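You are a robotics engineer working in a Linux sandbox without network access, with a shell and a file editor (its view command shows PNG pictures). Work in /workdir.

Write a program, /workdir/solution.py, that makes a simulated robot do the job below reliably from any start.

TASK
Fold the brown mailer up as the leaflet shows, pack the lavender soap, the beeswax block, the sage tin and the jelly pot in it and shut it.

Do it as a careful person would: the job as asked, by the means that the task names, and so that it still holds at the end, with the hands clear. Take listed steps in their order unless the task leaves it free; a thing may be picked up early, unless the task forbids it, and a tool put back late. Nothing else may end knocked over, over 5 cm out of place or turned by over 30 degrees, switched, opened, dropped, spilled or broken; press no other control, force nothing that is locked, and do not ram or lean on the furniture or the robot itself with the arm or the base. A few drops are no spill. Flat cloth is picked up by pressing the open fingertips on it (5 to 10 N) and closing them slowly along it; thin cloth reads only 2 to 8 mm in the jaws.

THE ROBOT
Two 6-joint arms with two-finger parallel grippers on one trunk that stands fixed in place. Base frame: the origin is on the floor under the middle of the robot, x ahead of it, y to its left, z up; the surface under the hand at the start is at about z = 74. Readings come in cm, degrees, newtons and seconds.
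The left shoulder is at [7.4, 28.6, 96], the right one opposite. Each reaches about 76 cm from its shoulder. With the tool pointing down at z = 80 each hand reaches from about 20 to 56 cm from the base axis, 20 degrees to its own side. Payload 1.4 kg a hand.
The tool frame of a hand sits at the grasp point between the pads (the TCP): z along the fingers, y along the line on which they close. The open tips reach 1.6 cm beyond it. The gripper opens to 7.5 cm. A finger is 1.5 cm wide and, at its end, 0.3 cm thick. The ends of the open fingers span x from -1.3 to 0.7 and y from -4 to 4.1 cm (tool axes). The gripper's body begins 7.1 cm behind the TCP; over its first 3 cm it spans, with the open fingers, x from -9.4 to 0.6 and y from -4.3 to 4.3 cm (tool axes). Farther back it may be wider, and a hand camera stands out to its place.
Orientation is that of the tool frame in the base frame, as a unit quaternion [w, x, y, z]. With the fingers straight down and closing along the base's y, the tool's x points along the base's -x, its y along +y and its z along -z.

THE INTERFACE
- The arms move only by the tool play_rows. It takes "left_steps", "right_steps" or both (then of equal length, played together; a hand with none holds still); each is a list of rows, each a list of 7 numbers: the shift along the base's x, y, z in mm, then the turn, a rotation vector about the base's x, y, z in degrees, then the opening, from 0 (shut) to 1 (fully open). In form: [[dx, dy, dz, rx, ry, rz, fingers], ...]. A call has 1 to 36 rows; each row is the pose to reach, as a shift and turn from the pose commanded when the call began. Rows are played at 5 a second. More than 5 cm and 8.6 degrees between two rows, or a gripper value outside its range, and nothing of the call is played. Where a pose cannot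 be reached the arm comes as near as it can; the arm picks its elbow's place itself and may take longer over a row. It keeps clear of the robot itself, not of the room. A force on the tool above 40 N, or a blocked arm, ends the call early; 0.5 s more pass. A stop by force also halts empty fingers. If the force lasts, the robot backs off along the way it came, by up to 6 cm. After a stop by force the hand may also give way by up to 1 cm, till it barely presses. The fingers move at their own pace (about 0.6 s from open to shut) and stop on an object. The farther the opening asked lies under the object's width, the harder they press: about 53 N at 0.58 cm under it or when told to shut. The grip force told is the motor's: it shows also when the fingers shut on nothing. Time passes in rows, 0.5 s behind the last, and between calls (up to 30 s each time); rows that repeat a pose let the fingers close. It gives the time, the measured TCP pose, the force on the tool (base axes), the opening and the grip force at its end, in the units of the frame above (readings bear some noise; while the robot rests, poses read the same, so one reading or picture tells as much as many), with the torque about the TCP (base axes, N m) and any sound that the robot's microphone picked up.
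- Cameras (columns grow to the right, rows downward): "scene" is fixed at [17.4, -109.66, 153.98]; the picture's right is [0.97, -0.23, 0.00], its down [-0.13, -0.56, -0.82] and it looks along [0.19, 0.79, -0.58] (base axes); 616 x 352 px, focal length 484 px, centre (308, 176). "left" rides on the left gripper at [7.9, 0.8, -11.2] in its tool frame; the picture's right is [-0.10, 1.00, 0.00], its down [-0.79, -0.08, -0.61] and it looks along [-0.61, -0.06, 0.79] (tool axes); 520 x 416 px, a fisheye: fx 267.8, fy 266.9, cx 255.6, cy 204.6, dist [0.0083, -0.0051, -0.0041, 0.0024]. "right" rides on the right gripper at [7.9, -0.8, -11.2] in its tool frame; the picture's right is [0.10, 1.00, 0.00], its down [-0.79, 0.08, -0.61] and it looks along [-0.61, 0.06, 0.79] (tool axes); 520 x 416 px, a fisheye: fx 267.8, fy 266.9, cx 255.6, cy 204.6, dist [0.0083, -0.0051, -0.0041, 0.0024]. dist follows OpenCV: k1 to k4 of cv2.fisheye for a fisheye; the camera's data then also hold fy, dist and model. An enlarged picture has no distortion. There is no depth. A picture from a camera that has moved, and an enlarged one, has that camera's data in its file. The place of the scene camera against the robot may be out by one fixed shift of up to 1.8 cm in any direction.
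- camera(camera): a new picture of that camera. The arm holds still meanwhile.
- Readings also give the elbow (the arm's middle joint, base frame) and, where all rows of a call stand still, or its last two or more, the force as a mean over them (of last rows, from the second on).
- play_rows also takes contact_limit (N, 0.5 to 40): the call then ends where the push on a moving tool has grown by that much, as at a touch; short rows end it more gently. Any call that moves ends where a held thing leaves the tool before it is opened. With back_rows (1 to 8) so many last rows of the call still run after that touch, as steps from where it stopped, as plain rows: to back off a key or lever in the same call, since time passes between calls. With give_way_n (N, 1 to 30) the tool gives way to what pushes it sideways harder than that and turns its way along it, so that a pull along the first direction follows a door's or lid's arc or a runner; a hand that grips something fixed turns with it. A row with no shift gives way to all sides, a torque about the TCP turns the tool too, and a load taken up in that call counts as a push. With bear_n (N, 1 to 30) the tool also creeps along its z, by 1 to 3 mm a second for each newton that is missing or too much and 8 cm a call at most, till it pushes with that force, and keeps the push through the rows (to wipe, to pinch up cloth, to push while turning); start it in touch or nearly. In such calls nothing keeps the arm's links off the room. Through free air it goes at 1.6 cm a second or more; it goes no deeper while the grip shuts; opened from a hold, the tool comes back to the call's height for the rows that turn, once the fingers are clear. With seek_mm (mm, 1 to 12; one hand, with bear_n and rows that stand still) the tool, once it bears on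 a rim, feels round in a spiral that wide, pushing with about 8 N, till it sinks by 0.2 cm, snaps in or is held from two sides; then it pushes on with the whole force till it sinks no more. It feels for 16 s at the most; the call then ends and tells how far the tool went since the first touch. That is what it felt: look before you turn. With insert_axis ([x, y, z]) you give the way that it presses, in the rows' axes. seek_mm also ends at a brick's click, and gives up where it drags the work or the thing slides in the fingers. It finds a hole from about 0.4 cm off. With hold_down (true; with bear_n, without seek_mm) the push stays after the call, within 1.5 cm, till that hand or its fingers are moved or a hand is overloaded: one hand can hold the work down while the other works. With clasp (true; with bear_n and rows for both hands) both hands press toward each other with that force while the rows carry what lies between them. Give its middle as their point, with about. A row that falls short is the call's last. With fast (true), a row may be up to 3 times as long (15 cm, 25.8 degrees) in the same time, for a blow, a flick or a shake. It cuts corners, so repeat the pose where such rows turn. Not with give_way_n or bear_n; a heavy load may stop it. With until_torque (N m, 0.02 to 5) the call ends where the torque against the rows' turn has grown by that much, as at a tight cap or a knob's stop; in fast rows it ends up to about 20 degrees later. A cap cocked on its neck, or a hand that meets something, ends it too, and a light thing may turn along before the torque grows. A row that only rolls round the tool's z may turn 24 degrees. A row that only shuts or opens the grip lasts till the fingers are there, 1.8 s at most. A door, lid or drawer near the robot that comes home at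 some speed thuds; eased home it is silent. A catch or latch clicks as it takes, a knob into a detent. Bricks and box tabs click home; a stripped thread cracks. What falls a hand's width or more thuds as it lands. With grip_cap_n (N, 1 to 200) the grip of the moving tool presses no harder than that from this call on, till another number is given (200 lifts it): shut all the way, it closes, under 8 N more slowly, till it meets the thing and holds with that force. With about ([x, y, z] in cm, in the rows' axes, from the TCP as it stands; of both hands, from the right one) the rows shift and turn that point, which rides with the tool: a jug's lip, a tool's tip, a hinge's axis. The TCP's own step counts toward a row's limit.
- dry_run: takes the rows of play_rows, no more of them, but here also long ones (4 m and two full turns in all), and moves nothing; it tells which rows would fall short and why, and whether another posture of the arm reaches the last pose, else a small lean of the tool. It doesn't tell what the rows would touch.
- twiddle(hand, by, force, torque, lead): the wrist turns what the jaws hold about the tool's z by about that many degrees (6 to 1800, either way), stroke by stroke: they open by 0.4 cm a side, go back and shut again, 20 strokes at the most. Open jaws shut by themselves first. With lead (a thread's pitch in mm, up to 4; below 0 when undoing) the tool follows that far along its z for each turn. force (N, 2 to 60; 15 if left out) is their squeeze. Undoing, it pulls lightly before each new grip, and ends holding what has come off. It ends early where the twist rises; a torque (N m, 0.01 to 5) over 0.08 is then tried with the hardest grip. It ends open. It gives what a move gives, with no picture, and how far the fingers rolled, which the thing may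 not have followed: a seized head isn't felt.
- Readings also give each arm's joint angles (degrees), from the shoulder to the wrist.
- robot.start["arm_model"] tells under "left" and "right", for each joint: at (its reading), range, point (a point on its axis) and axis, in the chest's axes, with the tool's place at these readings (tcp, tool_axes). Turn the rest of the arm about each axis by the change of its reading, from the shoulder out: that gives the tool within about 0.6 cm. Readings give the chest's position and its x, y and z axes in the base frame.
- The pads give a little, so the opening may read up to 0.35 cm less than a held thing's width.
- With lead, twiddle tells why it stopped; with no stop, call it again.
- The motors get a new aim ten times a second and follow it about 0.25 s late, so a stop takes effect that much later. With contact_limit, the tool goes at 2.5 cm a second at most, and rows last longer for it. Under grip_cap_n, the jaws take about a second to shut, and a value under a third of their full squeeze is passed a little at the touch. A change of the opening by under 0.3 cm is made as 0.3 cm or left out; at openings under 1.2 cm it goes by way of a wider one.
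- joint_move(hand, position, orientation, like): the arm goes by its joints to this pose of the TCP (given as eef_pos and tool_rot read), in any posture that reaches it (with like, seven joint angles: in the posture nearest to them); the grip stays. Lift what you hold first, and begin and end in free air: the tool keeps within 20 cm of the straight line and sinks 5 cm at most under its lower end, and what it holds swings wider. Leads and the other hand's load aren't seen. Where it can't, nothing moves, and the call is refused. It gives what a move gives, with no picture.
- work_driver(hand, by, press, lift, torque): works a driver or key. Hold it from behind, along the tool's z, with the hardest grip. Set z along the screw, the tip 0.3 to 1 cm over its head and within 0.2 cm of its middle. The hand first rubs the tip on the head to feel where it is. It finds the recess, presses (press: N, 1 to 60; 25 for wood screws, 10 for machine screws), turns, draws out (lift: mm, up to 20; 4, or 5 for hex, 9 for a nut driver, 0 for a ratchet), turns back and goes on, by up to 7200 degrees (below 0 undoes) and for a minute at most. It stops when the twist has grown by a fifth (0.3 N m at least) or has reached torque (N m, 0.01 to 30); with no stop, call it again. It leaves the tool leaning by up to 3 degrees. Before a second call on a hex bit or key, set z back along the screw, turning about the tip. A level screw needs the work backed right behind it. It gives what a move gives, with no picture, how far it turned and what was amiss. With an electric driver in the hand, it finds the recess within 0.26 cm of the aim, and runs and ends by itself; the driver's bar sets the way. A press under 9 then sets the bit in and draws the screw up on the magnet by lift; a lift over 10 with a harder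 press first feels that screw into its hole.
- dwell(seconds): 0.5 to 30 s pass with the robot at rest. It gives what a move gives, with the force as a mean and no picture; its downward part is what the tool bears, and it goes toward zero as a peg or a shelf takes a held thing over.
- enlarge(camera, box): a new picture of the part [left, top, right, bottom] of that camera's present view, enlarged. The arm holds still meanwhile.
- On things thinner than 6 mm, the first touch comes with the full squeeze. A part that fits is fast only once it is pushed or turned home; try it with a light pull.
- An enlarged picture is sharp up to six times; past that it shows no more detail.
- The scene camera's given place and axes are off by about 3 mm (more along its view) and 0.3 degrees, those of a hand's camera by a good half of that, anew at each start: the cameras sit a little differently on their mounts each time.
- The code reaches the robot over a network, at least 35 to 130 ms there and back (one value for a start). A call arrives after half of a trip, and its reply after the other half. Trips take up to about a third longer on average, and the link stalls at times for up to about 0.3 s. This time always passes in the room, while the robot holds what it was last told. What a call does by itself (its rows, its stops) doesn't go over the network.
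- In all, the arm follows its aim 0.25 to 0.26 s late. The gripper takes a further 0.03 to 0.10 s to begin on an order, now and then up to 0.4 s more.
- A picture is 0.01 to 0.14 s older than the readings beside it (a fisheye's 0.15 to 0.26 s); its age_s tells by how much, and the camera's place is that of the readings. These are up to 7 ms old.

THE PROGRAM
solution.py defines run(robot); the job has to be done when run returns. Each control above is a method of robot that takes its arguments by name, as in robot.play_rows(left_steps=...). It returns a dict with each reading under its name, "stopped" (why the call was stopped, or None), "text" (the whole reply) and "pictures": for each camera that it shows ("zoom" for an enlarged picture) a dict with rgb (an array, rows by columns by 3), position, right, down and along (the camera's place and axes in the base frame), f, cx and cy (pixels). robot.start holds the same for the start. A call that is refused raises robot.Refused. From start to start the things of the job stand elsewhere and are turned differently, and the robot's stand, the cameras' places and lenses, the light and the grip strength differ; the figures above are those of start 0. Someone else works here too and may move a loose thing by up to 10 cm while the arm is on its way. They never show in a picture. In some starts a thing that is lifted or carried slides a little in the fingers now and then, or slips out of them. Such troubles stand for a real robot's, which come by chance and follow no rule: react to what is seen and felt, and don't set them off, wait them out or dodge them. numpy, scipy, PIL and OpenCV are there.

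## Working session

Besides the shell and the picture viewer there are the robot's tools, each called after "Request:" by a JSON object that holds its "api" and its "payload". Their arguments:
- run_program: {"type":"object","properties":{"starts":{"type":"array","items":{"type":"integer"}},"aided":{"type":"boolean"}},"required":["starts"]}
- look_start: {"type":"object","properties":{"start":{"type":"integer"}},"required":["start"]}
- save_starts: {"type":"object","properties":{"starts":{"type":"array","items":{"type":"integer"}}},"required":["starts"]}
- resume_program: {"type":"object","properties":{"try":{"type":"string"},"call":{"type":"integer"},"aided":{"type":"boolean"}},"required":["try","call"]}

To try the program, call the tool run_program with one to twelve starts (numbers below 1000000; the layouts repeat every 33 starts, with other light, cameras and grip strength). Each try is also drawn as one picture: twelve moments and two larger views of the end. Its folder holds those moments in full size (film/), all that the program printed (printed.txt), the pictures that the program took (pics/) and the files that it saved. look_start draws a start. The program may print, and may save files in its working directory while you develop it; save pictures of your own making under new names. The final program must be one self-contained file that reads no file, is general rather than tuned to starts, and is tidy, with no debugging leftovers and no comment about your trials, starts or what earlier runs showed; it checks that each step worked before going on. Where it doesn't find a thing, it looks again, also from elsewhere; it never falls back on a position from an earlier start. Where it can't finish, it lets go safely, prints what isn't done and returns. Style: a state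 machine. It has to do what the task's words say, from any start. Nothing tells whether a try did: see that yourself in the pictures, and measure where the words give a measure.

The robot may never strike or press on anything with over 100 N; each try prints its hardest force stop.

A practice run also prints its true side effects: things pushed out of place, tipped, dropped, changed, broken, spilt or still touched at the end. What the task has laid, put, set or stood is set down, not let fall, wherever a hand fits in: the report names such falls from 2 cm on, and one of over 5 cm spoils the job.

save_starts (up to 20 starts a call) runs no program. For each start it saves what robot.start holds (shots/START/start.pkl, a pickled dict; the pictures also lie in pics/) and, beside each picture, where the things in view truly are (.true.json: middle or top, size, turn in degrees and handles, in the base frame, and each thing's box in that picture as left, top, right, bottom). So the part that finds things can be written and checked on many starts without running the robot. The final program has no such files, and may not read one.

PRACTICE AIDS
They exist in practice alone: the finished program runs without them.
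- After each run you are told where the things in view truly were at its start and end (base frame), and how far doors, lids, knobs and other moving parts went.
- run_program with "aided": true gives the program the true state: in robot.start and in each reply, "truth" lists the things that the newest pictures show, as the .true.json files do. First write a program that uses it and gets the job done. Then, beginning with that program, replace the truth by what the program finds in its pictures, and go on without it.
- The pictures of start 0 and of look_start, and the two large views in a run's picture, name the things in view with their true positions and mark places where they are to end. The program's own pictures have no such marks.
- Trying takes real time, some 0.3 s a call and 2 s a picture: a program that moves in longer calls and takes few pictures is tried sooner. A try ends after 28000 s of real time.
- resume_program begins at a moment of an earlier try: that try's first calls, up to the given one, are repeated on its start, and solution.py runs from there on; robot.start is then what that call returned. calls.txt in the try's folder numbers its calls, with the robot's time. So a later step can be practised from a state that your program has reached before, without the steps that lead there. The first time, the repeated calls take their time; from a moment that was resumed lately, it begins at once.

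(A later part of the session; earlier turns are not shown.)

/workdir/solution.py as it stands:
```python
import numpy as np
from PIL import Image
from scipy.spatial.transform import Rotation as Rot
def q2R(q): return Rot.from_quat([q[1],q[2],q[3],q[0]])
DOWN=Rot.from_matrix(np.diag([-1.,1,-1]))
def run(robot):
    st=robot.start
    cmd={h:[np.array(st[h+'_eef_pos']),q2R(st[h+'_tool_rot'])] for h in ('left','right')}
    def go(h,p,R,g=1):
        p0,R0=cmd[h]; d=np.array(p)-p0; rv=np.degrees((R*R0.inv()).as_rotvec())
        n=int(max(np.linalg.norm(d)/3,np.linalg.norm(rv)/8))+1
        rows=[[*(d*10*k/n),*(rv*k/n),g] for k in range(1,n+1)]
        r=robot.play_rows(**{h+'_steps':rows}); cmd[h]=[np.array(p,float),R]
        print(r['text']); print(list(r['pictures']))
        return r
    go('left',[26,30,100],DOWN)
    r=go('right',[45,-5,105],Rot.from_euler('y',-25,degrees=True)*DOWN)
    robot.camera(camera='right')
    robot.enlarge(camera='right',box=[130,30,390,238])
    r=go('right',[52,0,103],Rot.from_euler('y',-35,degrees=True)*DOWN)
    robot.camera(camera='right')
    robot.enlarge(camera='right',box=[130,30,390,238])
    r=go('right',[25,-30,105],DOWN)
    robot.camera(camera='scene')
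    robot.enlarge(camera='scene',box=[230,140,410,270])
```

Request:
{"api": "run_program", "payload": {"starts": [0]}}

```text
start 0: the program ran to its end; ended at 8 s after 10 calls; force stops 0; side effects: none; picture: runs/004_start0/film.png
truly, at the start (base frame, cm): brown mailer middle [39.7, -10.4, 74.1], turned -72.0 degrees; lavender soap middle [47.9, -37.4, 75.2], turned 47.0 degrees; brown mailer inside top [40.1, -10.3, 74.3], turned -72.0 degrees; beeswax block middle [28.8, 24.1, 75.0], turned 102.0 degrees; sage tin middle [47.7, 27.4, 75.2], turned 30.0 degrees; jelly pot middle [33.1, -30.0, 75.9], turned -141.0 degrees; brown mailer right front ear middle [34.7, -24.9, 74.1], turned to -0.0 degrees (shut 90.0, open 0.0); brown mailer front wall middle [30.9, -13.2, 74.1], turned to 0.0 degrees (shut 90.0, open 0.0); brown mailer left front ear middle [27.3, -1.5, 74.1], turned to -0.0 degrees (shut 90.0, open 0.0); brown mailer left inner wall middle [33.7, 8.5, 74.1], turned to 0.0 degrees (shut 90.0, open 0.0); brown mailer left wall top middle [34.7, 5.3, 74.1], turned to 0.0 degrees (shut 90.0, open 0.0); brown mailer right outer wall middle [43.6, -22.8, 74.1], turned to 0.0 degrees (shut 90.0, open 0.0); brown mailer left outer wall middle [35.8, 2.0, 74.1], turned to 0.0 degrees (shut 90.0, open 0.0); brown mailer right wall top middle [44.7, -26.2, 74.1], turned to 0.0 degrees (shut 90.0, open 0.0); brown mailer right inner wall middle [45.7, -29.4, 74.1], turned to 0.0 degrees (shut 90.0, open 0.0); brown mailer right back ear middle [52.1, -19.3, 74.1], turned to 0.0 degrees (shut 90.0, open 0.0)
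truly, at the end (base frame, cm): brown mailer middle [39.7, -10.4, 74.1], turned -72.0 degrees; lavender soap middle [47.9, -37.4, 75.2], turned 47.0 degrees; brown mailer inside top [40.1, -10.3, 74.3], turned -72.0 degrees; beeswax block middle [28.8, 24.1, 75.0], turned 102.0 degrees; sage tin middle [47.7, 27.4, 75.2], turned 30.0 degrees; jelly pot middle [33.1, -30.0, 75.9], turned -141.0 degrees; brown mailer right front ear middle [34.7, -24.9, 74.1], turned to -0.0 degrees (shut 90.0, open 0.0); brown mailer front wall middle [30.9, -13.2, 74.1], turned to 0.0 degrees (shut 90.0, open 0.0); brown mailer left inner wall middle [33.7, 8.5, 74.1], turned to 0.0 degrees (shut 90.0, open 0.0); brown mailer right outer wall middle [43.6, -22.8, 74.1], turned to 0.0 degrees (shut 90.0, open 0.0); brown mailer right wall top middle [44.7, -26.2, 74.1], turned to 0.0 degrees (shut 90.0, open 0.0); brown mailer right inner wall middle [45.7, -29.4, 74.1], turned to 0.0 degrees (shut 90.0, open 0.0); brown mailer left wall top middle [34.7, 5.3, 74.1], turned to 0.0 degrees (shut 90.0, open 0.0); brown mailer left front ear middle [27.3, -1.5, 74.1], turned to -0.0 degrees (shut 90.0, open 0.0); brown mailer right back ear middle [52.1, -19.3, 74.1], turned to 0.0 degrees (shut 90.0, open 0.0); brown mailer left outer wall middle [35.8, 2.0, 74.1], turned to 0.0 degrees (shut 90.0, open 0.0)
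truly, parts that move: brown mailer right front ear turns from 90 (shut) to 0 (open) degrees: -0 at the start, -0 to -0 on the way, -0 at the end; brown mailer front wall turns from 90 (shut) to 0 (open) degrees: 0 at the start, 0 to 0 on the way, 0 at the end; brown mailer left front ear turns from 90 (shut) to 0 (open) degrees: -0 at the start, -0 to -0 on the way, -0 at the end; brown mailer left inner wall turns from 90 (shut) to 0 (open) degrees: 0 at the start, 0 to 0 on the way, 0 at the end; brown mailer left wall top turns from 90 (shut) to 0 (open) degrees: 0 at the start, 0 to 0 on the way, 0 at the end; brown mailer right outer wall turns from 90 (shut) to 0 (open) degrees: 0 at the start, 0 to 0 on the way, 0 at the end; brown mailer left outer wall turns from 90 (shut) to 0 (open) degrees: 0 at the start, 0 to 0 on the way, 0 at the end; brown mailer right wall top turns from 90 (shut) to 0 (open) degrees: 0 at the start, 0 to 0 on the way, 0 at the end
: [26.25, 29.85, 99.81]
left_tool_rot: [-0.002, -0.004, 1.0, 0.004]
left_force: [1.5, 0.0, -0.1]
left_ft_torque: [0.02, -0.05, 0.04]
left_width: 7.51
left_grip_force: 0.1
left_joint angles: [0.5, -5.3, 0.0, 105.6, 79.9, 90.4, 1.0]
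left_elbow: [5.61, 29.98, 122.28]
right_eef_pos: [45.0, -4.77, 105.46]
right_tool_rot: [0.22, -0.008, 0.975, 0.014]
right_force: [-3.3, -3.5, -2.8]
right_ft_torque: [0.06, -0.02, 0.02]
right_width: 7.51
right_grip_force: 0.1
right_joint angles: [34.7, 41.2, 0.0, 30.7, 85.9, 102.7, 31.3]
right_elbow: [21.91, -18.99, 115.9]
right joints allow a turn about the tool's z of: [80.0, -10.0]
chest position: [0.01, -0.01, 96.0]
chest axes: [[1.0, 0.0, 0.0], [0.0, 1.0, 0.0], [0.0, 0.0, 1.0]]
[]
time: 5.2
left_eef_pos: [26.25, 29.84, 99.81]
left_tool_rot: [-0.002, -0.004, 1.0, 0.004]
left_force: [1.9, 0.1, 0.8]
left_ft_torque: [0.03, -0.02, 0.03]
left_width: 7.51
left_grip_force: 0.1
left_joint angles: [0.5, -5.3, 0.0, 105.6, 79.9, 90.4, 1.0]
left_elbow: [5.61, 29.98, 122.28]
right_eef_pos: [46.48, -3.9, 104.98]
right_tool_rot: [0.237, -0.002, 0.971, 0.01]
right_force: [-1.2, -1.5, -1.8]
right_ft_torque: [0.05, -0.01, 0.06]
right_width: 7.51
right_grip_force: 0.1
right_joint angles: [35.0, 47.0, 0.0, 21.7, 87.8, 104.3, 31.7]
right_elbow: [23.4, -17.81, 114.0]
right hand out of reach, approached as far as the arm can: row 1 (row 1: joint 4 at its end (1 is at the shoulder); short by 1.1 cm and 1.0 degrees)
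right joints allow a turn about the tool's z of: [80.0, 0.0]
chest position: [0.01, -0.01, 96.0]
chest axes: [[1.0, 0.0, 0.0], [0.0, 1.0, 0.0], [0.0, 0.0, 1.0]]
[]
time: 7.7
left_eef_pos: [26.25, 29.84, 99.81]
left_tool_rot: [-0.002, -0.004, 1.0, 0.004]
left_force: [1.4, -0.2, 0.1]
left_ft_torque: [0.03, 0.02, 0.01]
left_width: 7.51
left_grip_force: 0.0
left_joint angles: [0.5, -5.3, 0.0, 105.6, 79.9, 90.4, 1.0]
left_elbow: [5.61, 29.98, 122.28]
right_eef_pos: [30.27, -22.43, 105.45]
right_tool_rot: [0.058, 0.007, 0.998, -0.005]
right_force: [1.8, 0.5, 1.3]
right_ft_torque: [-0.04, -0.05, -0.02]
right_width: 7.51
right_grip_force: 0.0
right_joint angles: [16.1, 2.0, 0.0, 84.6, 87.2, 92.4, 16.7]
right_elbow: [8.78, -29.2, 122.4]
right hand out of reach, approached as far as the arm can: row 9 (row 9: joint 4 at its end (1 is at the shoulder); short by 0.8 cm and 1.0 degrees)
right joints allow a turn about the tool's z of: [100.0, -140.0]
chest position: [0.01, -0.01, 96.0]
chest axes: [[1.0, 0.0, 0.0], [0.0, 1.0, 0.0], [0.0, 0.0, 1.0]]
[]
```

```bash
cd /workdir; ls runs/004_start0/pics; cat > dev/mont.py <<'E'
import sys
from PIL import Image
# usage: mont.py out cols scale files...
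out,cols,sc=sys.argv[1],int(sys.argv[2]),float(sys.argv[3])
ims=[Image.open(f).convert('RGB') for f in sys.argv[4:]]
ims=[m.resize((int(m.width*sc),int(m.height*sc)),Image.LANCZOS) for m in ims]
W=max(m.width for m in ims);H=max(m.height for m in ims)
o=Image.new('RGB',(W*cols,H*((len(ims)+cols-1)//cols)))
for i,m in enumerate(ims): o.paste(m,((i%cols)*W,(i//cols)*H))
o.save(out)
E
python3 dev/mont.py dev/m.png 2 1 $(ls runs/004_start0/pics/*.png | tail -n 6)
```

```text
000_left.json
000_left.png
000_right.json
000_right.png
000_scene.json
000_scene.png
003_right.json
003_right.png
004_zoom.json
004_zoom.png
007_right.json
007_right.png
008_zoom.json
008_zoom.png
010_scene.json
010_scene.png
011_zoom.json
011_zoom.png
```

View /workdir/dev/m.png

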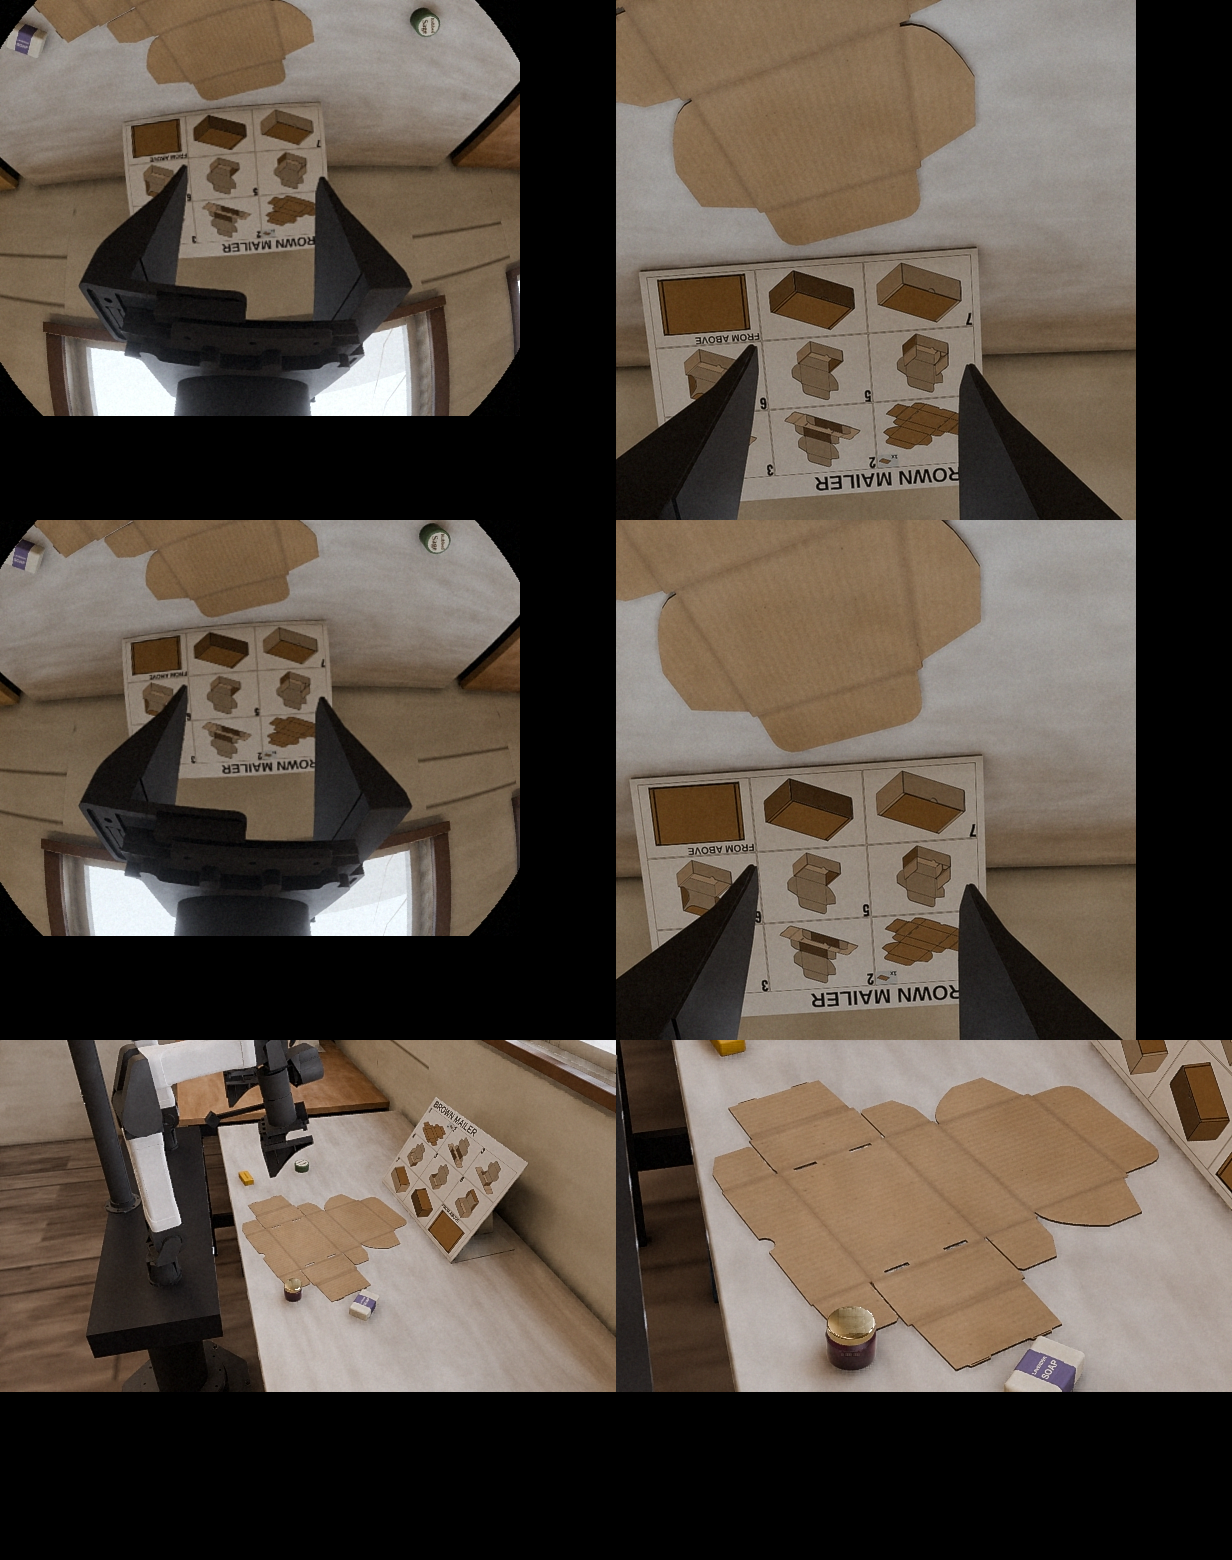

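```bash
cd /workdir; python3 - <<'E'
s=open('solution.py').read()
i=s.index("    go('left'")
s=s[:i]+'''    go('left',[26,30,100],DOWN)
    r=go('right',[55,-5,96],Rot.from_euler('y',-50,degrees=True)*DOWN)
    robot.camera(camera='right')
    robot.enlarge(camera='right',box=[110,10,370,218])
    for y in (20,80,140):
        for x in (130,200,270):
            robot.enlarge(camera='right',box=[x,y,x+85,y+68])
'''
s=s.replace("print(r['text']); print(list(r['pictures']))","print(r['stopped'],r[h+'_eef_pos'])")
open('solution.py','w').write(s)
E
```

```text
(no output)
```

Request:
{"api": "run_program", "payload": {"starts": [0]}}

```text
start 0: the program ran to its end; ended at 5 s after 13 calls; force stops 0; side effects: none; picture: runs/005_start0/film.png
truly, at the start (base frame, cm): brown mailer middle [39.7, -10.4, 74.1], turned -72.0 degrees; lavender soap middle [47.9, -37.4, 75.2], turned 47.0 degrees; brown mailer inside top [40.1, -10.3, 74.3], turned -72.0 degrees; beeswax block middle [28.8, 24.1, 75.0], turned 102.0 degrees; sage tin middle [47.7, 27.4, 75.2], turned 30.0 degrees; jelly pot middle [33.1, -30.0, 75.9], turned -141.0 degrees; brown mailer right front ear middle [34.7, -24.9, 74.1], turned to -0.0 degrees (shut 90.0, open 0.0); brown mailer front wall middle [30.9, -13.2, 74.1], turned to 0.0 degrees (shut 90.0, open 0.0); brown mailer left front ear middle [27.3, -1.5, 74.1], turned to -0.0 degrees (shut 90.0, open 0.0); brown mailer left inner wall middle [33.7, 8.5, 74.1], turned to 0.0 degrees (shut 90.0, open 0.0); brown mailer left wall top middle [34.7, 5.3, 74.1], turned to 0.0 degrees (shut 90.0, open 0.0); brown mailer right outer wall middle [43.6, -22.8, 74.1], turned to 0.0 degrees (shut 90.0, open 0.0); brown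 mailer left outer wall middle [35.8, 2.0, 74.1], turned to 0.0 degrees (shut 90.0, open 0.0); brown mailer right wall top middle [44.7, -26.2, 74.1], turned to 0.0 degrees (shut 90.0, open 0.0); brown mailer right inner wall middle [45.7, -29.4, 74.1], turned to 0.0 degrees (shut 90.0, open 0.0); brown mailer right back ear middle [52.1, -19.3, 74.1], turned to 0.0 degrees (shut 90.0, open 0.0)
truly, at the end (base frame, cm): brown mailer middle [39.7, -10.4, 74.1], turned -72.0 degrees; lavender soap middle [47.9, -37.4, 75.2], turned 47.0 degrees; brown mailer inside top [40.1, -10.3, 74.3], turned -72.0 degrees; beeswax block middle [28.8, 24.1, 75.0], turned 102.0 degrees; sage tin middle [47.7, 27.4, 75.2], turned 30.0 degrees; jelly pot middle [33.1, -30.0, 75.9], turned -141.0 degrees; brown mailer lid middle [57.3, -4.9, 74.1], turned to -0.0 degrees (shut 90.0, open 0.0); brown mailer back wall middle [48.6, -7.6, 74.1], turned to -0.0 degrees (shut 90.0, open 0.0); brown mailer left lid wing middle [54.0, 5.7, 74.1], turned to 0.0 degrees (shut 90.0, open 0.0); brown mailer tuck flap middle [65.7, -2.2, 74.1], turned to -0.0 degrees (shut 90.0, open 0.0); brown mailer right lid wing middle [60.7, -15.4, 74.1], turned to 0.0 degrees (shut 90.0, open 0.0); brown mailer left back ear middle [44.8, 4.0, 74.1], turned to 0.0 degrees (shut 90.0, open 0.0); brown mailer right back ear middle [52.1, -19.3, 74.1], turned to 0.0 degrees (shut 90.0, open 0.0); brown mailer left outer wall middle [35.8, 2.0, 74.1], turned to 0.0 degrees (shut 90.0, open 0.0); brown mailer right outer wall middle [43.6, -22.8, 74.1], turned to 0.0 degrees (shut 90.0, open 0.0); mailer leaflet middle [82.0, -6.0, 87.3], turned -86.0 degrees
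truly, parts that move: brown mailer right front ear turns from 90 (shut) to 0 (open) degrees: -0 at the start, -0 to -0 on the way, -0 at the end; brown mailer front wall turns from 90 (shut) to 0 (open) degrees: 0 at the start, 0 to 0 on the way, 0 at the end; brown mailer left front ear turns from 90 (shut) to 0 (open) degrees: -0 at the start, -0 to -0 on the way, -0 at the end; brown mailer left inner wall turns from 90 (shut) to 0 (open) degrees: 0 at the start, 0 to 0 on the way, 0 at the end; brown mailer left wall top turns from 90 (shut) to 0 (open) degrees: 0 at the start, 0 to 0 on the way, 0 at the end; brown mailer right outer wall turns from 90 (shut) to 0 (open) degrees: 0 at the start, 0 to 0 on the way, 0 at the end; brown mailer left outer wall turns from 90 (shut) to 0 (open) degrees: 0 at the start, 0 to 0 on the way, 0 at the end; brown mailer right wall top turns from 90 (shut) to 0 (open) degrees: 0 at the start, 0 to 0 on the way, 0 at the end
None [26.29, 29.84, 99.8]
None [53.81, -5.32, 95.26]
```

```bash
cd /workdir; d=$(ls -d runs/* | tail -1); python3 dev/mont.py dev/m.png 2 1.2 $(ls $d/pics/*.png | tail -n 11 | head -2)
```

```text
(no output)
```

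View /workdir/dev/m.png

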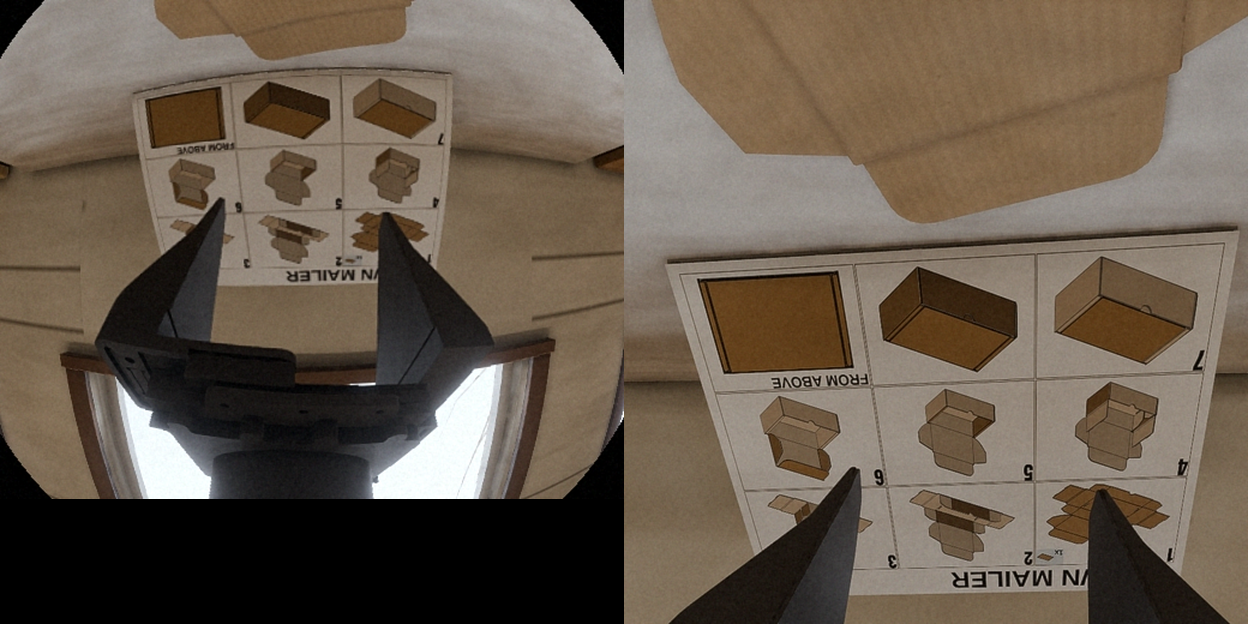

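```bash
cd /workdir; python3 - <<'E'
s=open('solution.py').read()
i=s.index("    go('left'")
s=s[:i]+'''    import json
    seen={}
    def upd(r):
        for t in r['truth']: seen[t['name']]=t
    upd(st)
    go('left',[26,30,100],DOWN)
    r=go('right',[55,-5,96],Rot.from_euler('y',-50,degrees=True)*DOWN)
    upd(robot.camera(camera='right'))
    r=go('right',[60,-5,102],Rot.from_euler('y',-80,degrees=True)*DOWN)
    upd(robot.camera(camera='right'))
    for y in (0,55,110):
        for x in (110,200,290):
            robot.enlarge(camera='right',box=[x,y,x+105,y+84])
    json.dump(seen,open('truth.json','w'))
'''
open('solution.py','w').write(s)
E
```

```text
(no output)
```

Request:
{"api": "run_program", "payload": {"starts": [0], "aided": true}}

```text
start 0: the program ran to its end; ended at 7 s after 14 calls; force stops 0; side effects: none; picture: runs/006_start0/film.png
truly, at the start (base frame, cm): brown mailer middle [39.7, -10.4, 74.1], turned -72.0 degrees; lavender soap middle [47.9, -37.4, 75.2], turned 47.0 degrees; brown mailer inside top [40.1, -10.3, 74.3], turned -72.0 degrees; beeswax block middle [28.8, 24.1, 75.0], turned 102.0 degrees; sage tin middle [47.7, 27.4, 75.2], turned 30.0 degrees; jelly pot middle [33.1, -30.0, 75.9], turned -141.0 degrees; brown mailer right front ear middle [34.7, -24.9, 74.1], turned to -0.0 degrees (shut 90.0, open 0.0); brown mailer front wall middle [30.9, -13.2, 74.1], turned to 0.0 degrees (shut 90.0, open 0.0); brown mailer left front ear middle [27.3, -1.5, 74.1], turned to -0.0 degrees (shut 90.0, open 0.0); brown mailer left inner wall middle [33.7, 8.5, 74.1], turned to 0.0 degrees (shut 90.0, open 0.0); brown mailer left wall top middle [34.7, 5.3, 74.1], turned to 0.0 degrees (shut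 90.0, open 0.0); brown mailer right outer wall middle [43.6, -22.8, 74.1], turned to 0.0 degrees (shut 90.0, open 0.0); brown mailer left outer wall middle [35.8, 2.0, 74.1], turned to 0.0 degrees (shut 90.0, open 0.0); brown mailer right wall top middle [44.7, -26.2, 74.1], turned to 0.0 degrees (shut 90.0, open 0.0); brown mailer right inner wall middle [45.7, -29.4, 74.1], turned to 0.0 degrees (shut 90.0, open 0.0); brown mailer right back ear middle [52.1, -19.3, 74.1], turned to 0.0 degrees (shut 90.0, open 0.0)
truly, at the end (base frame, cm): brown mailer middle [39.7, -10.4, 74.1], turned -72.0 degrees; lavender soap middle [47.9, -37.4, 75.2], turned 47.0 degrees; brown mailer inside top [40.1, -10.3, 74.3], turned -72.0 degrees; beeswax block middle [28.8, 24.1, 75.0], turned 102.0 degrees; sage tin middle [47.7, 27.4, 75.2], turned 30.0 degrees; jelly pot middle [33.1, -30.0, 75.9], turned -141.0 degrees; brown mailer lid middle [57.3, -4.9, 74.1], turned to -0.0 degrees (shut 90.0, open 0.0); brown mailer tuck flap middle [65.7, -2.2, 74.1], turned to -0.0 degrees (shut 90.0, open 0.0); mailer leaflet middle [82.0, -6.0, 87.3], turned -86.0 degrees; brown mailer back wall middle [48.6, -7.6, 74.1], turned to -0.0 degrees (shut 90.0, open 0.0); brown mailer right lid wing middle [60.7, -15.4, 74.1], turned to 0.0 degrees (shut 90.0, open 0.0); brown mailer left lid wing middle [54.0, 5.7, 74.1], turned to 0.0 degrees (shut 90.0, open 0.0); brown mailer right back ear middle [52.1, -19.3, 74.1], turned to 0.0 degrees (shut 90.0, open 0.0); brown mailer left back ear middle [44.8, 4.0, 74.1], turned to 0.0 degrees (shut 90.0, open 0.0); brown mailer left inner wall middle [33.7, 8.5, 74.1], turned to 0.0 degrees (shut 90.0, open 0.0); brown mailer left wall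 top middle [34.7, 5.3, 74.1], turned to 0.0 degrees (shut 90.0, open 0.0)
truly, parts that move: brown mailer right front ear turns from 90 (shut) to 0 (open) degrees: -0 at the start, -0 to -0 on the way, -0 at the end; brown mailer front wall turns from 90 (shut) to 0 (open) degrees: 0 at the start, 0 to 0 on the way, 0 at the end; brown mailer left front ear turns from 90 (shut) to 0 (open) degrees: -0 at the start, -0 to -0 on the way, -0 at the end; brown mailer left inner wall turns from 90 (shut) to 0 (open) degrees: 0 at the start, 0 to 0 on the way, 0 at the end; brown mailer left wall top turns from 90 (shut) to 0 (open) degrees: 0 at the start, 0 to 0 on the way, 0 at the end; brown mailer right outer wall turns from 90 (shut) to 0 (open) degrees: 0 at the start, 0 to 0 on the way, 0 at the end; brown mailer left outer wall turns from 90 (shut) to 0 (open) degrees: 0 at the start, 0 to 0 on the way, 0 at the end; brown mailer right wall top turns from 90 (shut) to 0 (open) degrees: 0 at the start, 0 to 0 on the way, 0 at the end
None [26.29, 29.84, 99.8]
None [53.81, -5.32, 95.26]
None [59.81, -4.82, 100.31]
```

```bash
cd /workdir; d=$(ls -d runs/* | tail -1); python3 dev/mont.py dev/m.png 3 0.9 $(ls $d/pics/*.png | tail -n 9); python3 -c "
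from PIL import Image
m=Image.open('dev/m.png').rotate(180); m.save('dev/m.png')
import json,numpy as np
T=json.load(open('$d/truth.json'))
c=np.array(T['brown mailer']['centre']); a=np.radians(T['brown mailer']['yaw']+90)
R=np.array([[np.cos(a),np.sin(a),0],[-np.sin(a),np.cos(a),0],[0,0,1]])
for n,t in T.items():
    if 'pivot' in t: print(n,'c',np.round(R@(t['centre']-c),1),'piv',np.round(R@(t['pivot']-c),1),'ax',np.round(R@t['axis'],1),'h',[np.round(R@(h-c),1) for h in t.get('handles',[])],t['shut_open'])
    else: print(t)
"
```

```text
{'name': 'brown mailer', 'centre': [39.7, -10.4, 74.1], 'size': [19.6, 12.3, 0.3], 'yaw': -72.0, 'tilt': 0, 'foot_top_z': [74.0, 74.3]}
{'name': 'lavender soap', 'centre': [47.9, -37.4, 75.2], 'size': [7.0, 4.4, 2.4], 'yaw': 47.0, 'tilt': 0, 'foot_top_z': [74.0, 76.4]}
{'name': 'brown mailer inside', 'top': [40.1, -10.3, 74.3], 'size': [15.2, 9.6], 'yaw': -72.0}
{'name': 'beeswax block', 'centre': [28.8, 24.1, 75.0], 'size': [6.4, 3.2, 2.0], 'yaw': 102.0, 'tilt': 0, 'foot_top_z': [74.0, 76.0]}
{'name': 'sage tin', 'centre': [47.7, 27.4, 75.2], 'size': [4.9, 4.9, 2.4], 'yaw': 30.0, 'tilt': 0, 'foot_top_z': [74.0, 76.4]}
{'name': 'jelly pot', 'centre': [33.1, -30.0, 75.9], 'size': [4.3, 4.3, 3.9], 'yaw': -141.0, 'tilt': 0, 'foot_top_z': [74.0, 77.9]}
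brown mailer right front ear c [ -9.2 -12.2   0. ] piv [-9.5 -9.4  0. ] ax [-1.  0.  0.] h [array([ -8.9, -14.5,   0. ])] [90.0, 0.0]
brown mailer front wall c [-9.2  0.1  0. ] piv [-6.2  0.   0. ] ax [0. 1. 0.] h [] [90.0, 0.0]
brown mailer left front ear c [-9.  12.3  0. ] piv [-9.3  9.5  0. ] ax [ 1. -0.  0.] h [array([-8.6, 14.5,  0. ])] [90.0, 0.0]
brown mailer left inner wall c [ 0.1 19.8  0. ] piv [ 0.1 16.8  0. ] ax [ 1. -0.  0.] h [array([ 0.2, 22.2,  0. ])] [90.0, 0.0]
brown mailer left wall top c [ 0.1 16.5  0. ] piv [ 0.1 16.1  0. ] ax [ 1. -0.  0.] h [] [90.0, 0.0]
brown mailer right outer wall c [ -0.1 -13.    0. ] piv [-0.1 -9.9  0. ] ax [-1.  0.  0.] h [] [90.0, 0.0]
brown mailer left outer wall c [ 0.1 13.   0. ] piv [0.  9.8 0. ] ax [ 1. -0.  0.] h [] [90.0, 0.0]
brown mailer right wall top c [ -0.1 -16.6   0. ] piv [ -0.1 -16.2   0. ] ax [-1.  0.  0.] h [] [90.0, 0.0]
brown mailer right inner wall c [ -0.2 -19.9   0. ] piv [ -0.1 -16.9   0. ] ax [-1.  0.  0.] h [array([ -0.2, -22.2,   0. ])] [90.0, 0.0]
brown mailer right back ear c [  9.  -12.3   0. ] piv [ 9.3 -9.5  0. ] ax [-1.  0.  0.] h [array([  8.6, -14.5,   0. ])] [90.0, 0.0]
brown mailer lid c [18.4 -0.2  0. ] piv [12.5 -0.2  0. ] ax [-0. -1.  0.] h [] [90.0, 0.0]
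brown mailer back wall c [ 9.3 -0.1  0. ] piv [ 6.2 -0.1  0. ] ax [-0. -1.  0.] h [] [90.0, 0.0]
brown mailer left lid wing c [18.6 10.9  0. ] piv [18.3  8.6  0. ] ax [ 1. -0.  0.] h [array([19.9, 13.1,  0. ])] [90.0, 0.0]
brown mailer tuck flap c [27.3 -0.2  0. ] piv [24.4 -0.3  0. ] ax [-0. -1.  0.] h [array([29.3, -0.3,  0. ])] [90.0, 0.0]
brown mailer left back ear c [ 9.3 12.1  0. ] piv [9.4 9.3 0. ] ax [ 1. -0.  0.] h [array([ 8.9, 14.4,  0. ])] [90.0, 0.0]
brown mailer right lid wing c [ 18.4 -11.2   0. ] piv [18.3 -8.9  0. ] ax [-1.  0.  0.] h [array([ 19.7, -13.4,   0. ])] [90.0, 0.0]
{'name': 'mailer leaflet', 'centre': [82.0, -6.0, 87.3], 'size': [42.0, 19.3, 26.5], 'yaw': -86.0, 'tilt': 0, 'foot_top_z': [74.0, 100.5]}
```

View /workdir/dev/m.png

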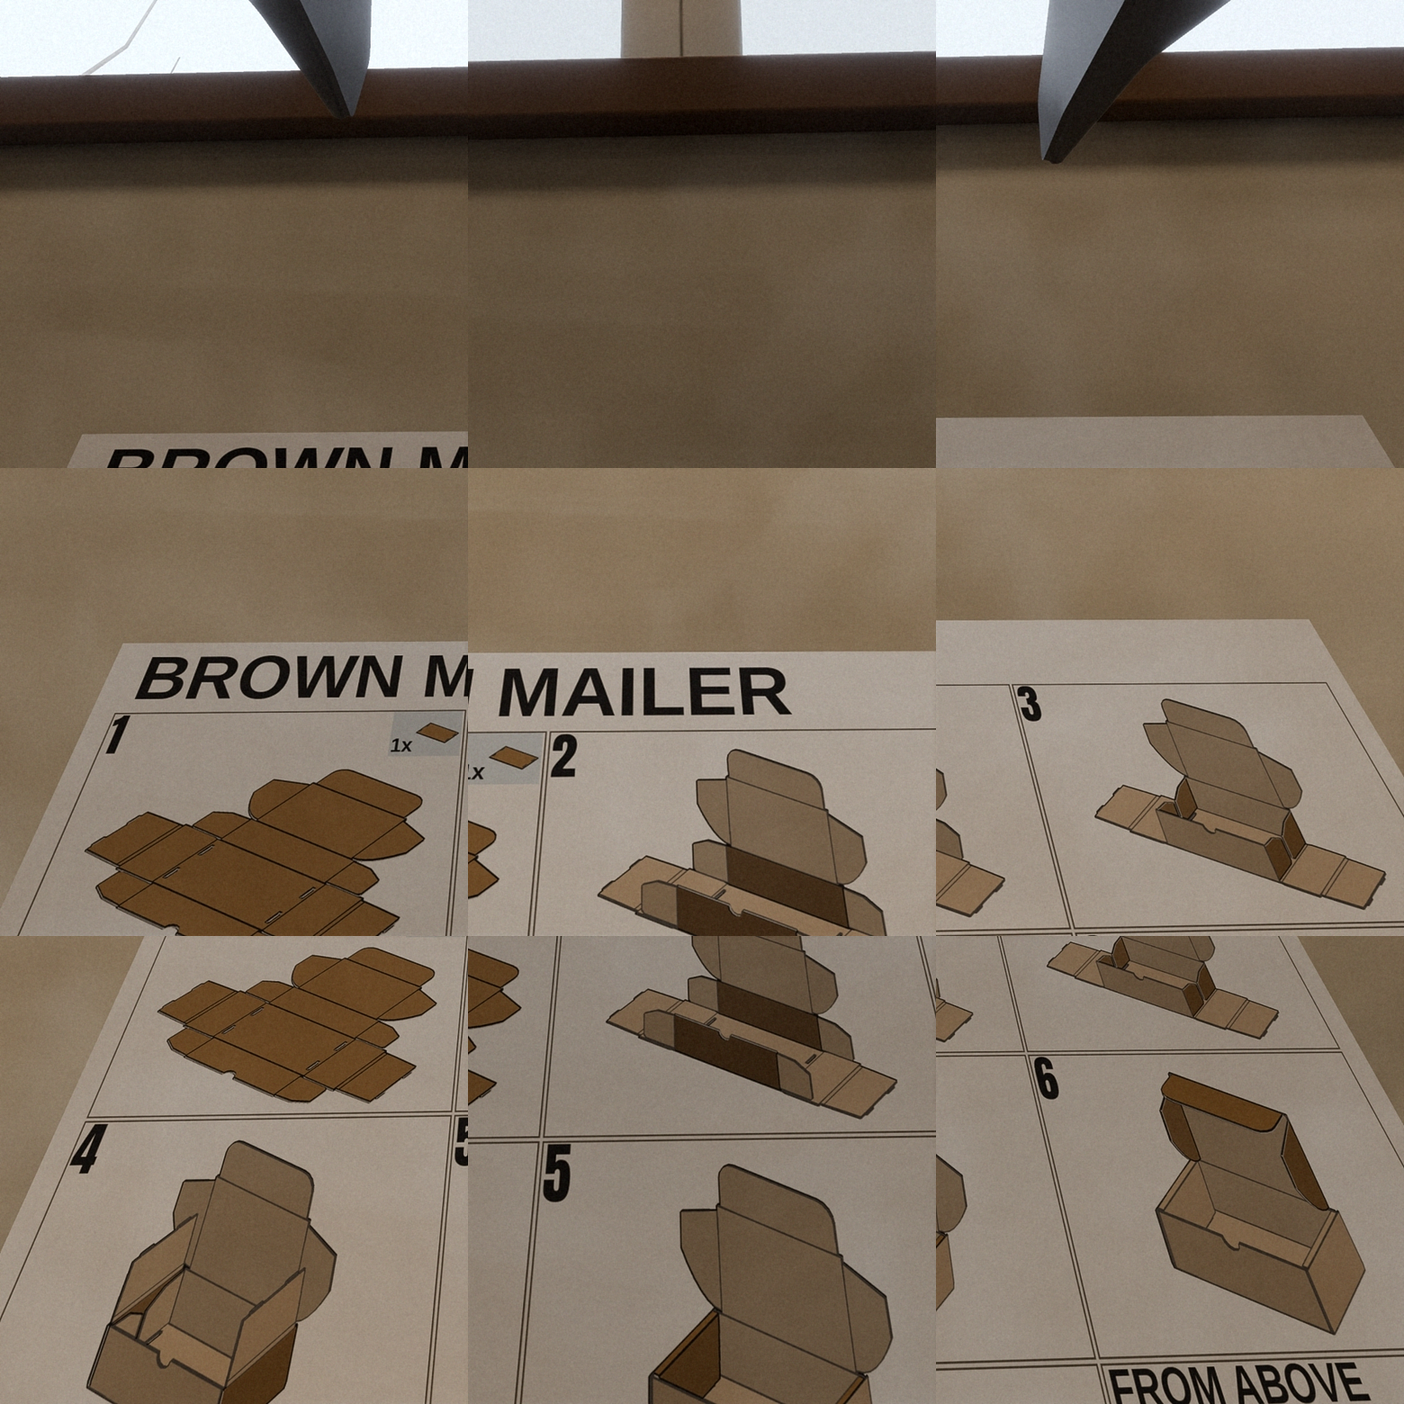

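```bash
cd /workdir; pip list 2>/dev/null | head -50; which gcc g++ cc; python3 dev/mont.py dev/m.png 4 0.55 $(for i in $(seq 6 32); do echo shots/$i/pics/000_scene.png; done)
python3 - <<'E'
s=open('solution.py').read()
i=s.index("    import json")
s=s[:i]+'''    sc=st['pictures']['scene']
    go('left',[26,30,100],DOWN)
    P=np.array([36,-25,88.])
    d=P-sc['position']; az=np.degrees(np.arctan2(d[1],d[0]))
    def shot(r):
        p=np.array(r['right_eef_pos'])+[0,0,7]-sc['position']
        u=sc['cx']+sc['f']*(p@sc['right'])/(p@sc['along']); v=sc['cy']+sc['f']*(p@sc['down'])/(p@sc['along'])
        robot.enlarge(camera='scene',box=[int(u-100),int(v-57),int(u+100),int(v+57)])
    el=np.degrees(np.arctan2(-d[2],np.hypot(d[0],d[1])))
    tilt=Rot.from_rotvec(np.radians(el)*np.array([-np.sin(np.radians(az)),np.cos(np.radians(az)),0]))
    import json
    L=[]
    for yaw,g in ((az-90,0),(az-90,1),(az,1),(az,0),(az-135,0),(az-135,1)):
        R=tilt*Rot.from_euler('z',yaw,degrees=True)*DOWN
        go('right',P,R,g); r=go('right',P,R,g); r=robot.dwell(seconds=1); shot(r)
        L.append([r['right_eef_pos'],r['right_tool_rot'],r['right_width']])
    json.dump(L,open('poses.json','w'))
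    print(L)
'''
open('solution.py','w').write(s)
E
```

```text
which: no gcc in (/usr/local/sbin:/usr/local/bin:/usr/sbin:/usr/bin:/sbin:/bin)
which: no g++ in (/usr/local/sbin:/usr/local/bin:/usr/sbin:/usr/bin:/sbin:/bin)
which: no cc in (/usr/local/sbin:/usr/local/bin:/usr/sbin:/usr/bin:/sbin:/bin)
```

View /workdir/dev/m.png

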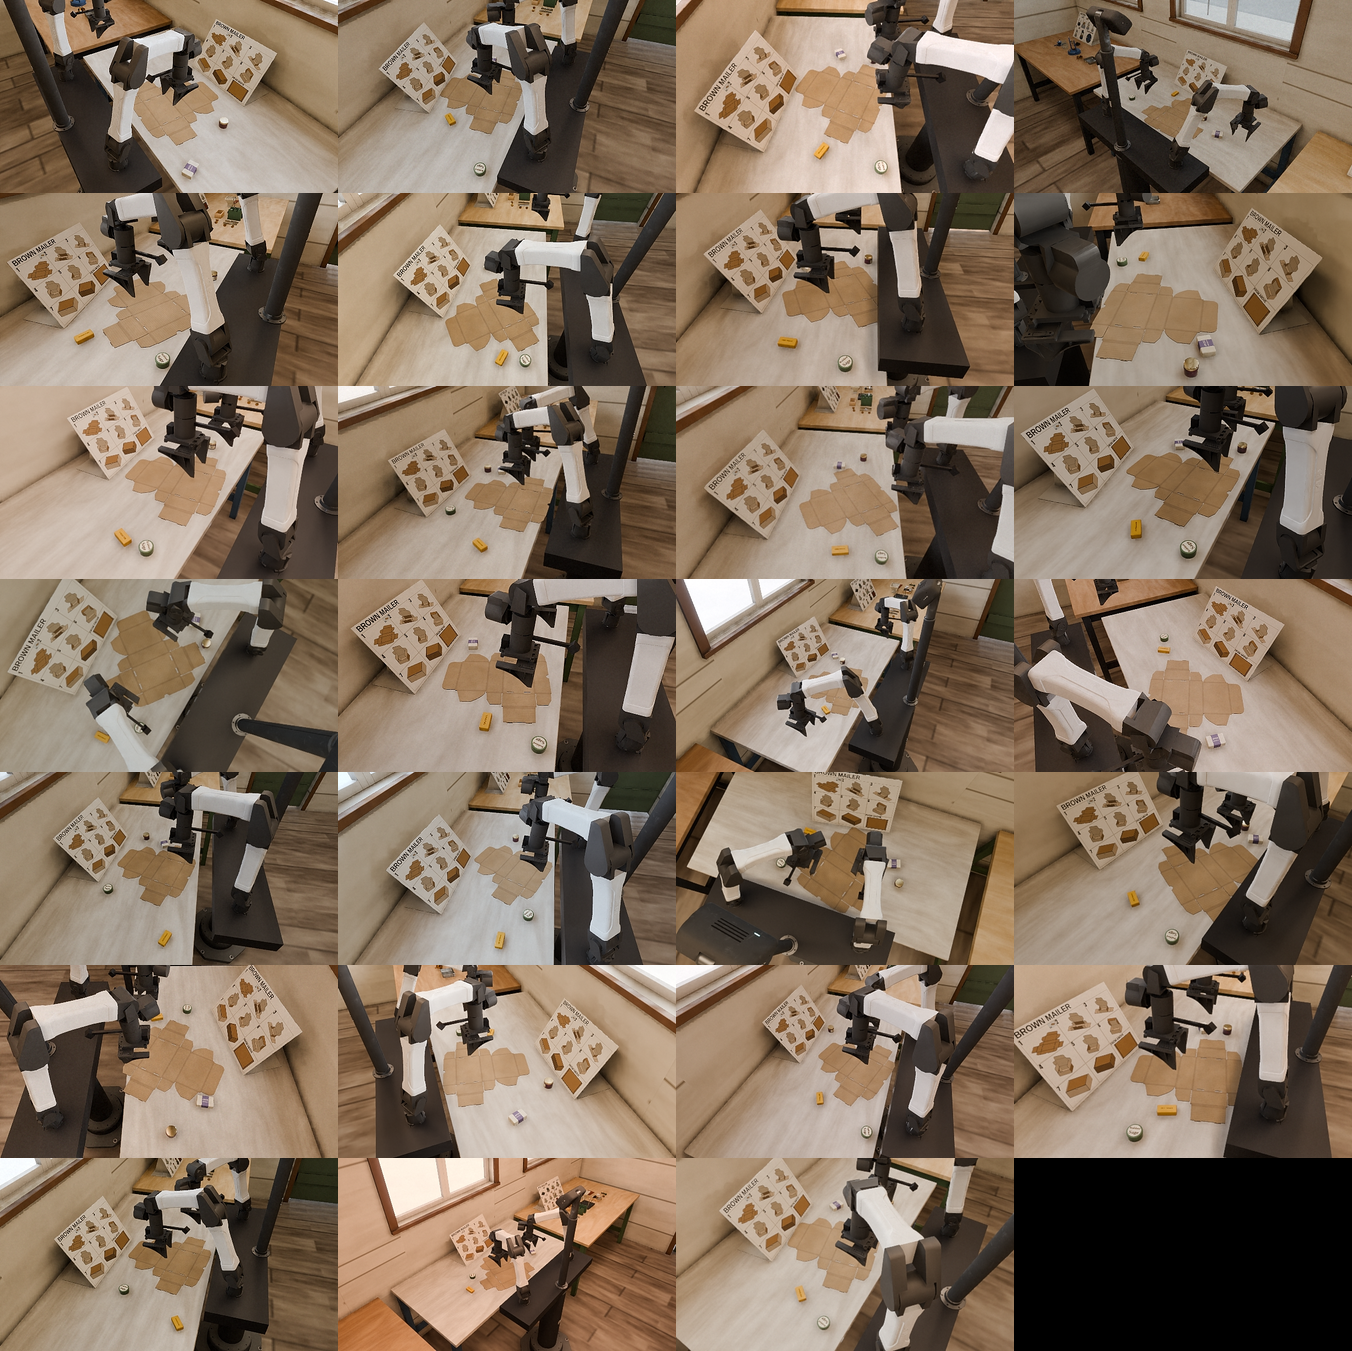

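Request:
{"api": "run_program", "payload": {"starts": [0]}}

```text
start 0: the program ran to its end; ended at 29 s after 25 calls; force stops 0; side effects: none; picture: runs/007_start0/film.png
truly, at the start (base frame, cm): brown mailer middle [39.7, -10.4, 74.1], turned -72.0 degrees; lavender soap middle [47.9, -37.4, 75.2], turned 47.0 degrees; brown mailer inside top [40.1, -10.3, 74.3], turned -72.0 degrees; beeswax block middle [28.8, 24.1, 75.0], turned 102.0 degrees; sage tin middle [47.7, 27.4, 75.2], turned 30.0 degrees; jelly pot middle [33.1, -30.0, 75.9], turned -141.0 degrees; brown mailer right front ear middle [34.7, -24.9, 74.1], turned to -0.0 degrees (shut 90.0, open 0.0); brown mailer front wall middle [30.9, -13.2, 74.1], turned to 0.0 degrees (shut 90.0, open 0.0); brown mailer left front ear middle [27.3, -1.5, 74.1], turned to -0.0 degrees (shut 90.0, open 0.0); brown mailer left inner wall middle [33.7, 8.5, 74.1], turned to 0.0 degrees (shut 90.0, open 0.0); brown mailer left wall top middle [34.7, 5.3, 74.1], turned to 0.0 degrees (shut 90.0, open 0.0); brown mailer right outer wall middle [43.6, -22.8, 74.1], turned to 0.0 degrees (shut 90.0, open 0.0); brown mailer left outer wall middle [35.8, 2.0, 74.1], turned to 0.0 degrees (shut 90.0, open 0.0); brown mailer right wall top middle [44.7, -26.2, 74.1], turned to 0.0 degrees (shut 90.0, open 0.0); brown mailer right inner wall middle [45.7, -29.4, 74.1], turned to 0.0 degrees (shut 90.0, open 0.0); brown mailer right back ear middle [52.1, -19.3, 74.1], turned to 0.0 degrees (shut 90.0, open 0.0)
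truly, at the end (base frame, cm): brown mailer middle [39.7, -10.4, 74.1], turned -72.0 degrees; lavender soap middle [47.9, -37.4, 75.2], turned 47.0 degrees; brown mailer inside top [40.1, -10.3, 74.3], turned -72.0 degrees; beeswax block middle [28.8, 24.1, 75.0], turned 102.0 degrees; sage tin middle [47.7, 27.4, 75.2], turned 30.0 degrees; jelly pot middle [33.1, -30.0, 75.9], turned -141.0 degrees; brown mailer right front ear middle [34.7, -24.9, 74.1], turned to -0.0 degrees (shut 90.0, open 0.0); brown mailer right outer wall middle [43.6, -22.8, 74.1], turned to 0.0 degrees (shut 90.0, open 0.0); brown mailer right wall top middle [44.7, -26.2, 74.1], turned to 0.0 degrees (shut 90.0, open 0.0); brown mailer right inner wall middle [45.7, -29.4, 74.1], turned to 0.0 degrees (shut 90.0, open 0.0); brown mailer front wall middle [30.9, -13.2, 74.1], turned to 0.0 degrees (shut 90.0, open 0.0); brown mailer right back ear middle [52.1, -19.3, 74.1], turned to 0.0 degrees (shut 90.0, open 0.0); brown mailer back wall middle [48.6, -7.6, 74.1], turned to -0.0 degrees (shut 90.0, open 0.0); brown mailer left front ear middle [27.3, -1.5, 74.1], turned to -0.0 degrees (shut 90.0, open 0.0); brown mailer right lid wing middle [60.7, -15.4, 74.1], turned to 0.0 degrees (shut 90.0, open 0.0); brown mailer left outer wall middle [35.8, 2.0, 74.1], turned to 0.0 degrees (shut 90.0, open 0.0)
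truly, parts that move: brown mailer right front ear turns from 90 (shut) to 0 (open) degrees: -0 at the start, -0 to -0 on the way, -0 at the end; brown mailer front wall turns from 90 (shut) to 0 (open) degrees: 0 at the start, 0 to 0 on the way, 0 at the end; brown mailer left front ear turns from 90 (shut) to 0 (open) degrees: -0 at the start, -0 to -0 on the way, -0 at the end; brown mailer left inner wall turns from 90 (shut) to 0 (open) degrees: 0 at the start, 0 to 0 on the way, 0 at the end; brown mailer left wall top turns from 90 (shut) to 0 (open) degrees: 0 at the start, 0 to 0 on the way, 0 at the end; brown mailer right outer wall turns from 90 (shut) to 0 (open) degrees: 0 at the start, 0 to 0 on the way, 0 at the end; brown mailer left outer wall turns from 90 (shut) to 0 (open) degrees: 0 at the start, 0 to 0 on the way, 0 at the end; brown mailer right wall top turns from 90 (shut) to 0 (open) degrees: 0 at the start, 0 to 0 on the way, 0 at the end
None [26.29, 29.84, 99.8]
None [35.52, -25.12, 87.91]
None [35.71, -25.18, 88.07]
None [35.76, -25.17, 88.17]
None [35.76, -25.17, 88.17]
None [35.96, -25.21, 88.04]
None [36.09, -25.19, 88.02]
None [36.04, -25.18, 87.93]
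None [36.04, -25.18, 87.93]
None [36.04, -24.5, 87.54]
None [36.16, -24.49, 87.47]
None [36.16, -24.49, 87.47]
None [36.16, -24.49, 87.47]
[[[35.71, -25.18, 88.07], [-0.034, 0.102, 0.945, -0.308], 0.0], [[35.76, -25.17, 88.17], [-0.035, 0.103, 0.945, -0.308], 7.48], [[36.1, -25.19, 88.01], [-0.257, -0.588, 0.739, -0.206], 7.48], [[36.04, -25.18, 87.93], [-0.256, -0.588, 0.739, -0.205], 0.0], [[36.16, -24.49, 87.47], [0.08, 0.451, 0.835, -0.304], 0.0], [[36.16, -24.49, 87.47], [0.08, 0.451, 0.835, -0.304], 7.51]]
```

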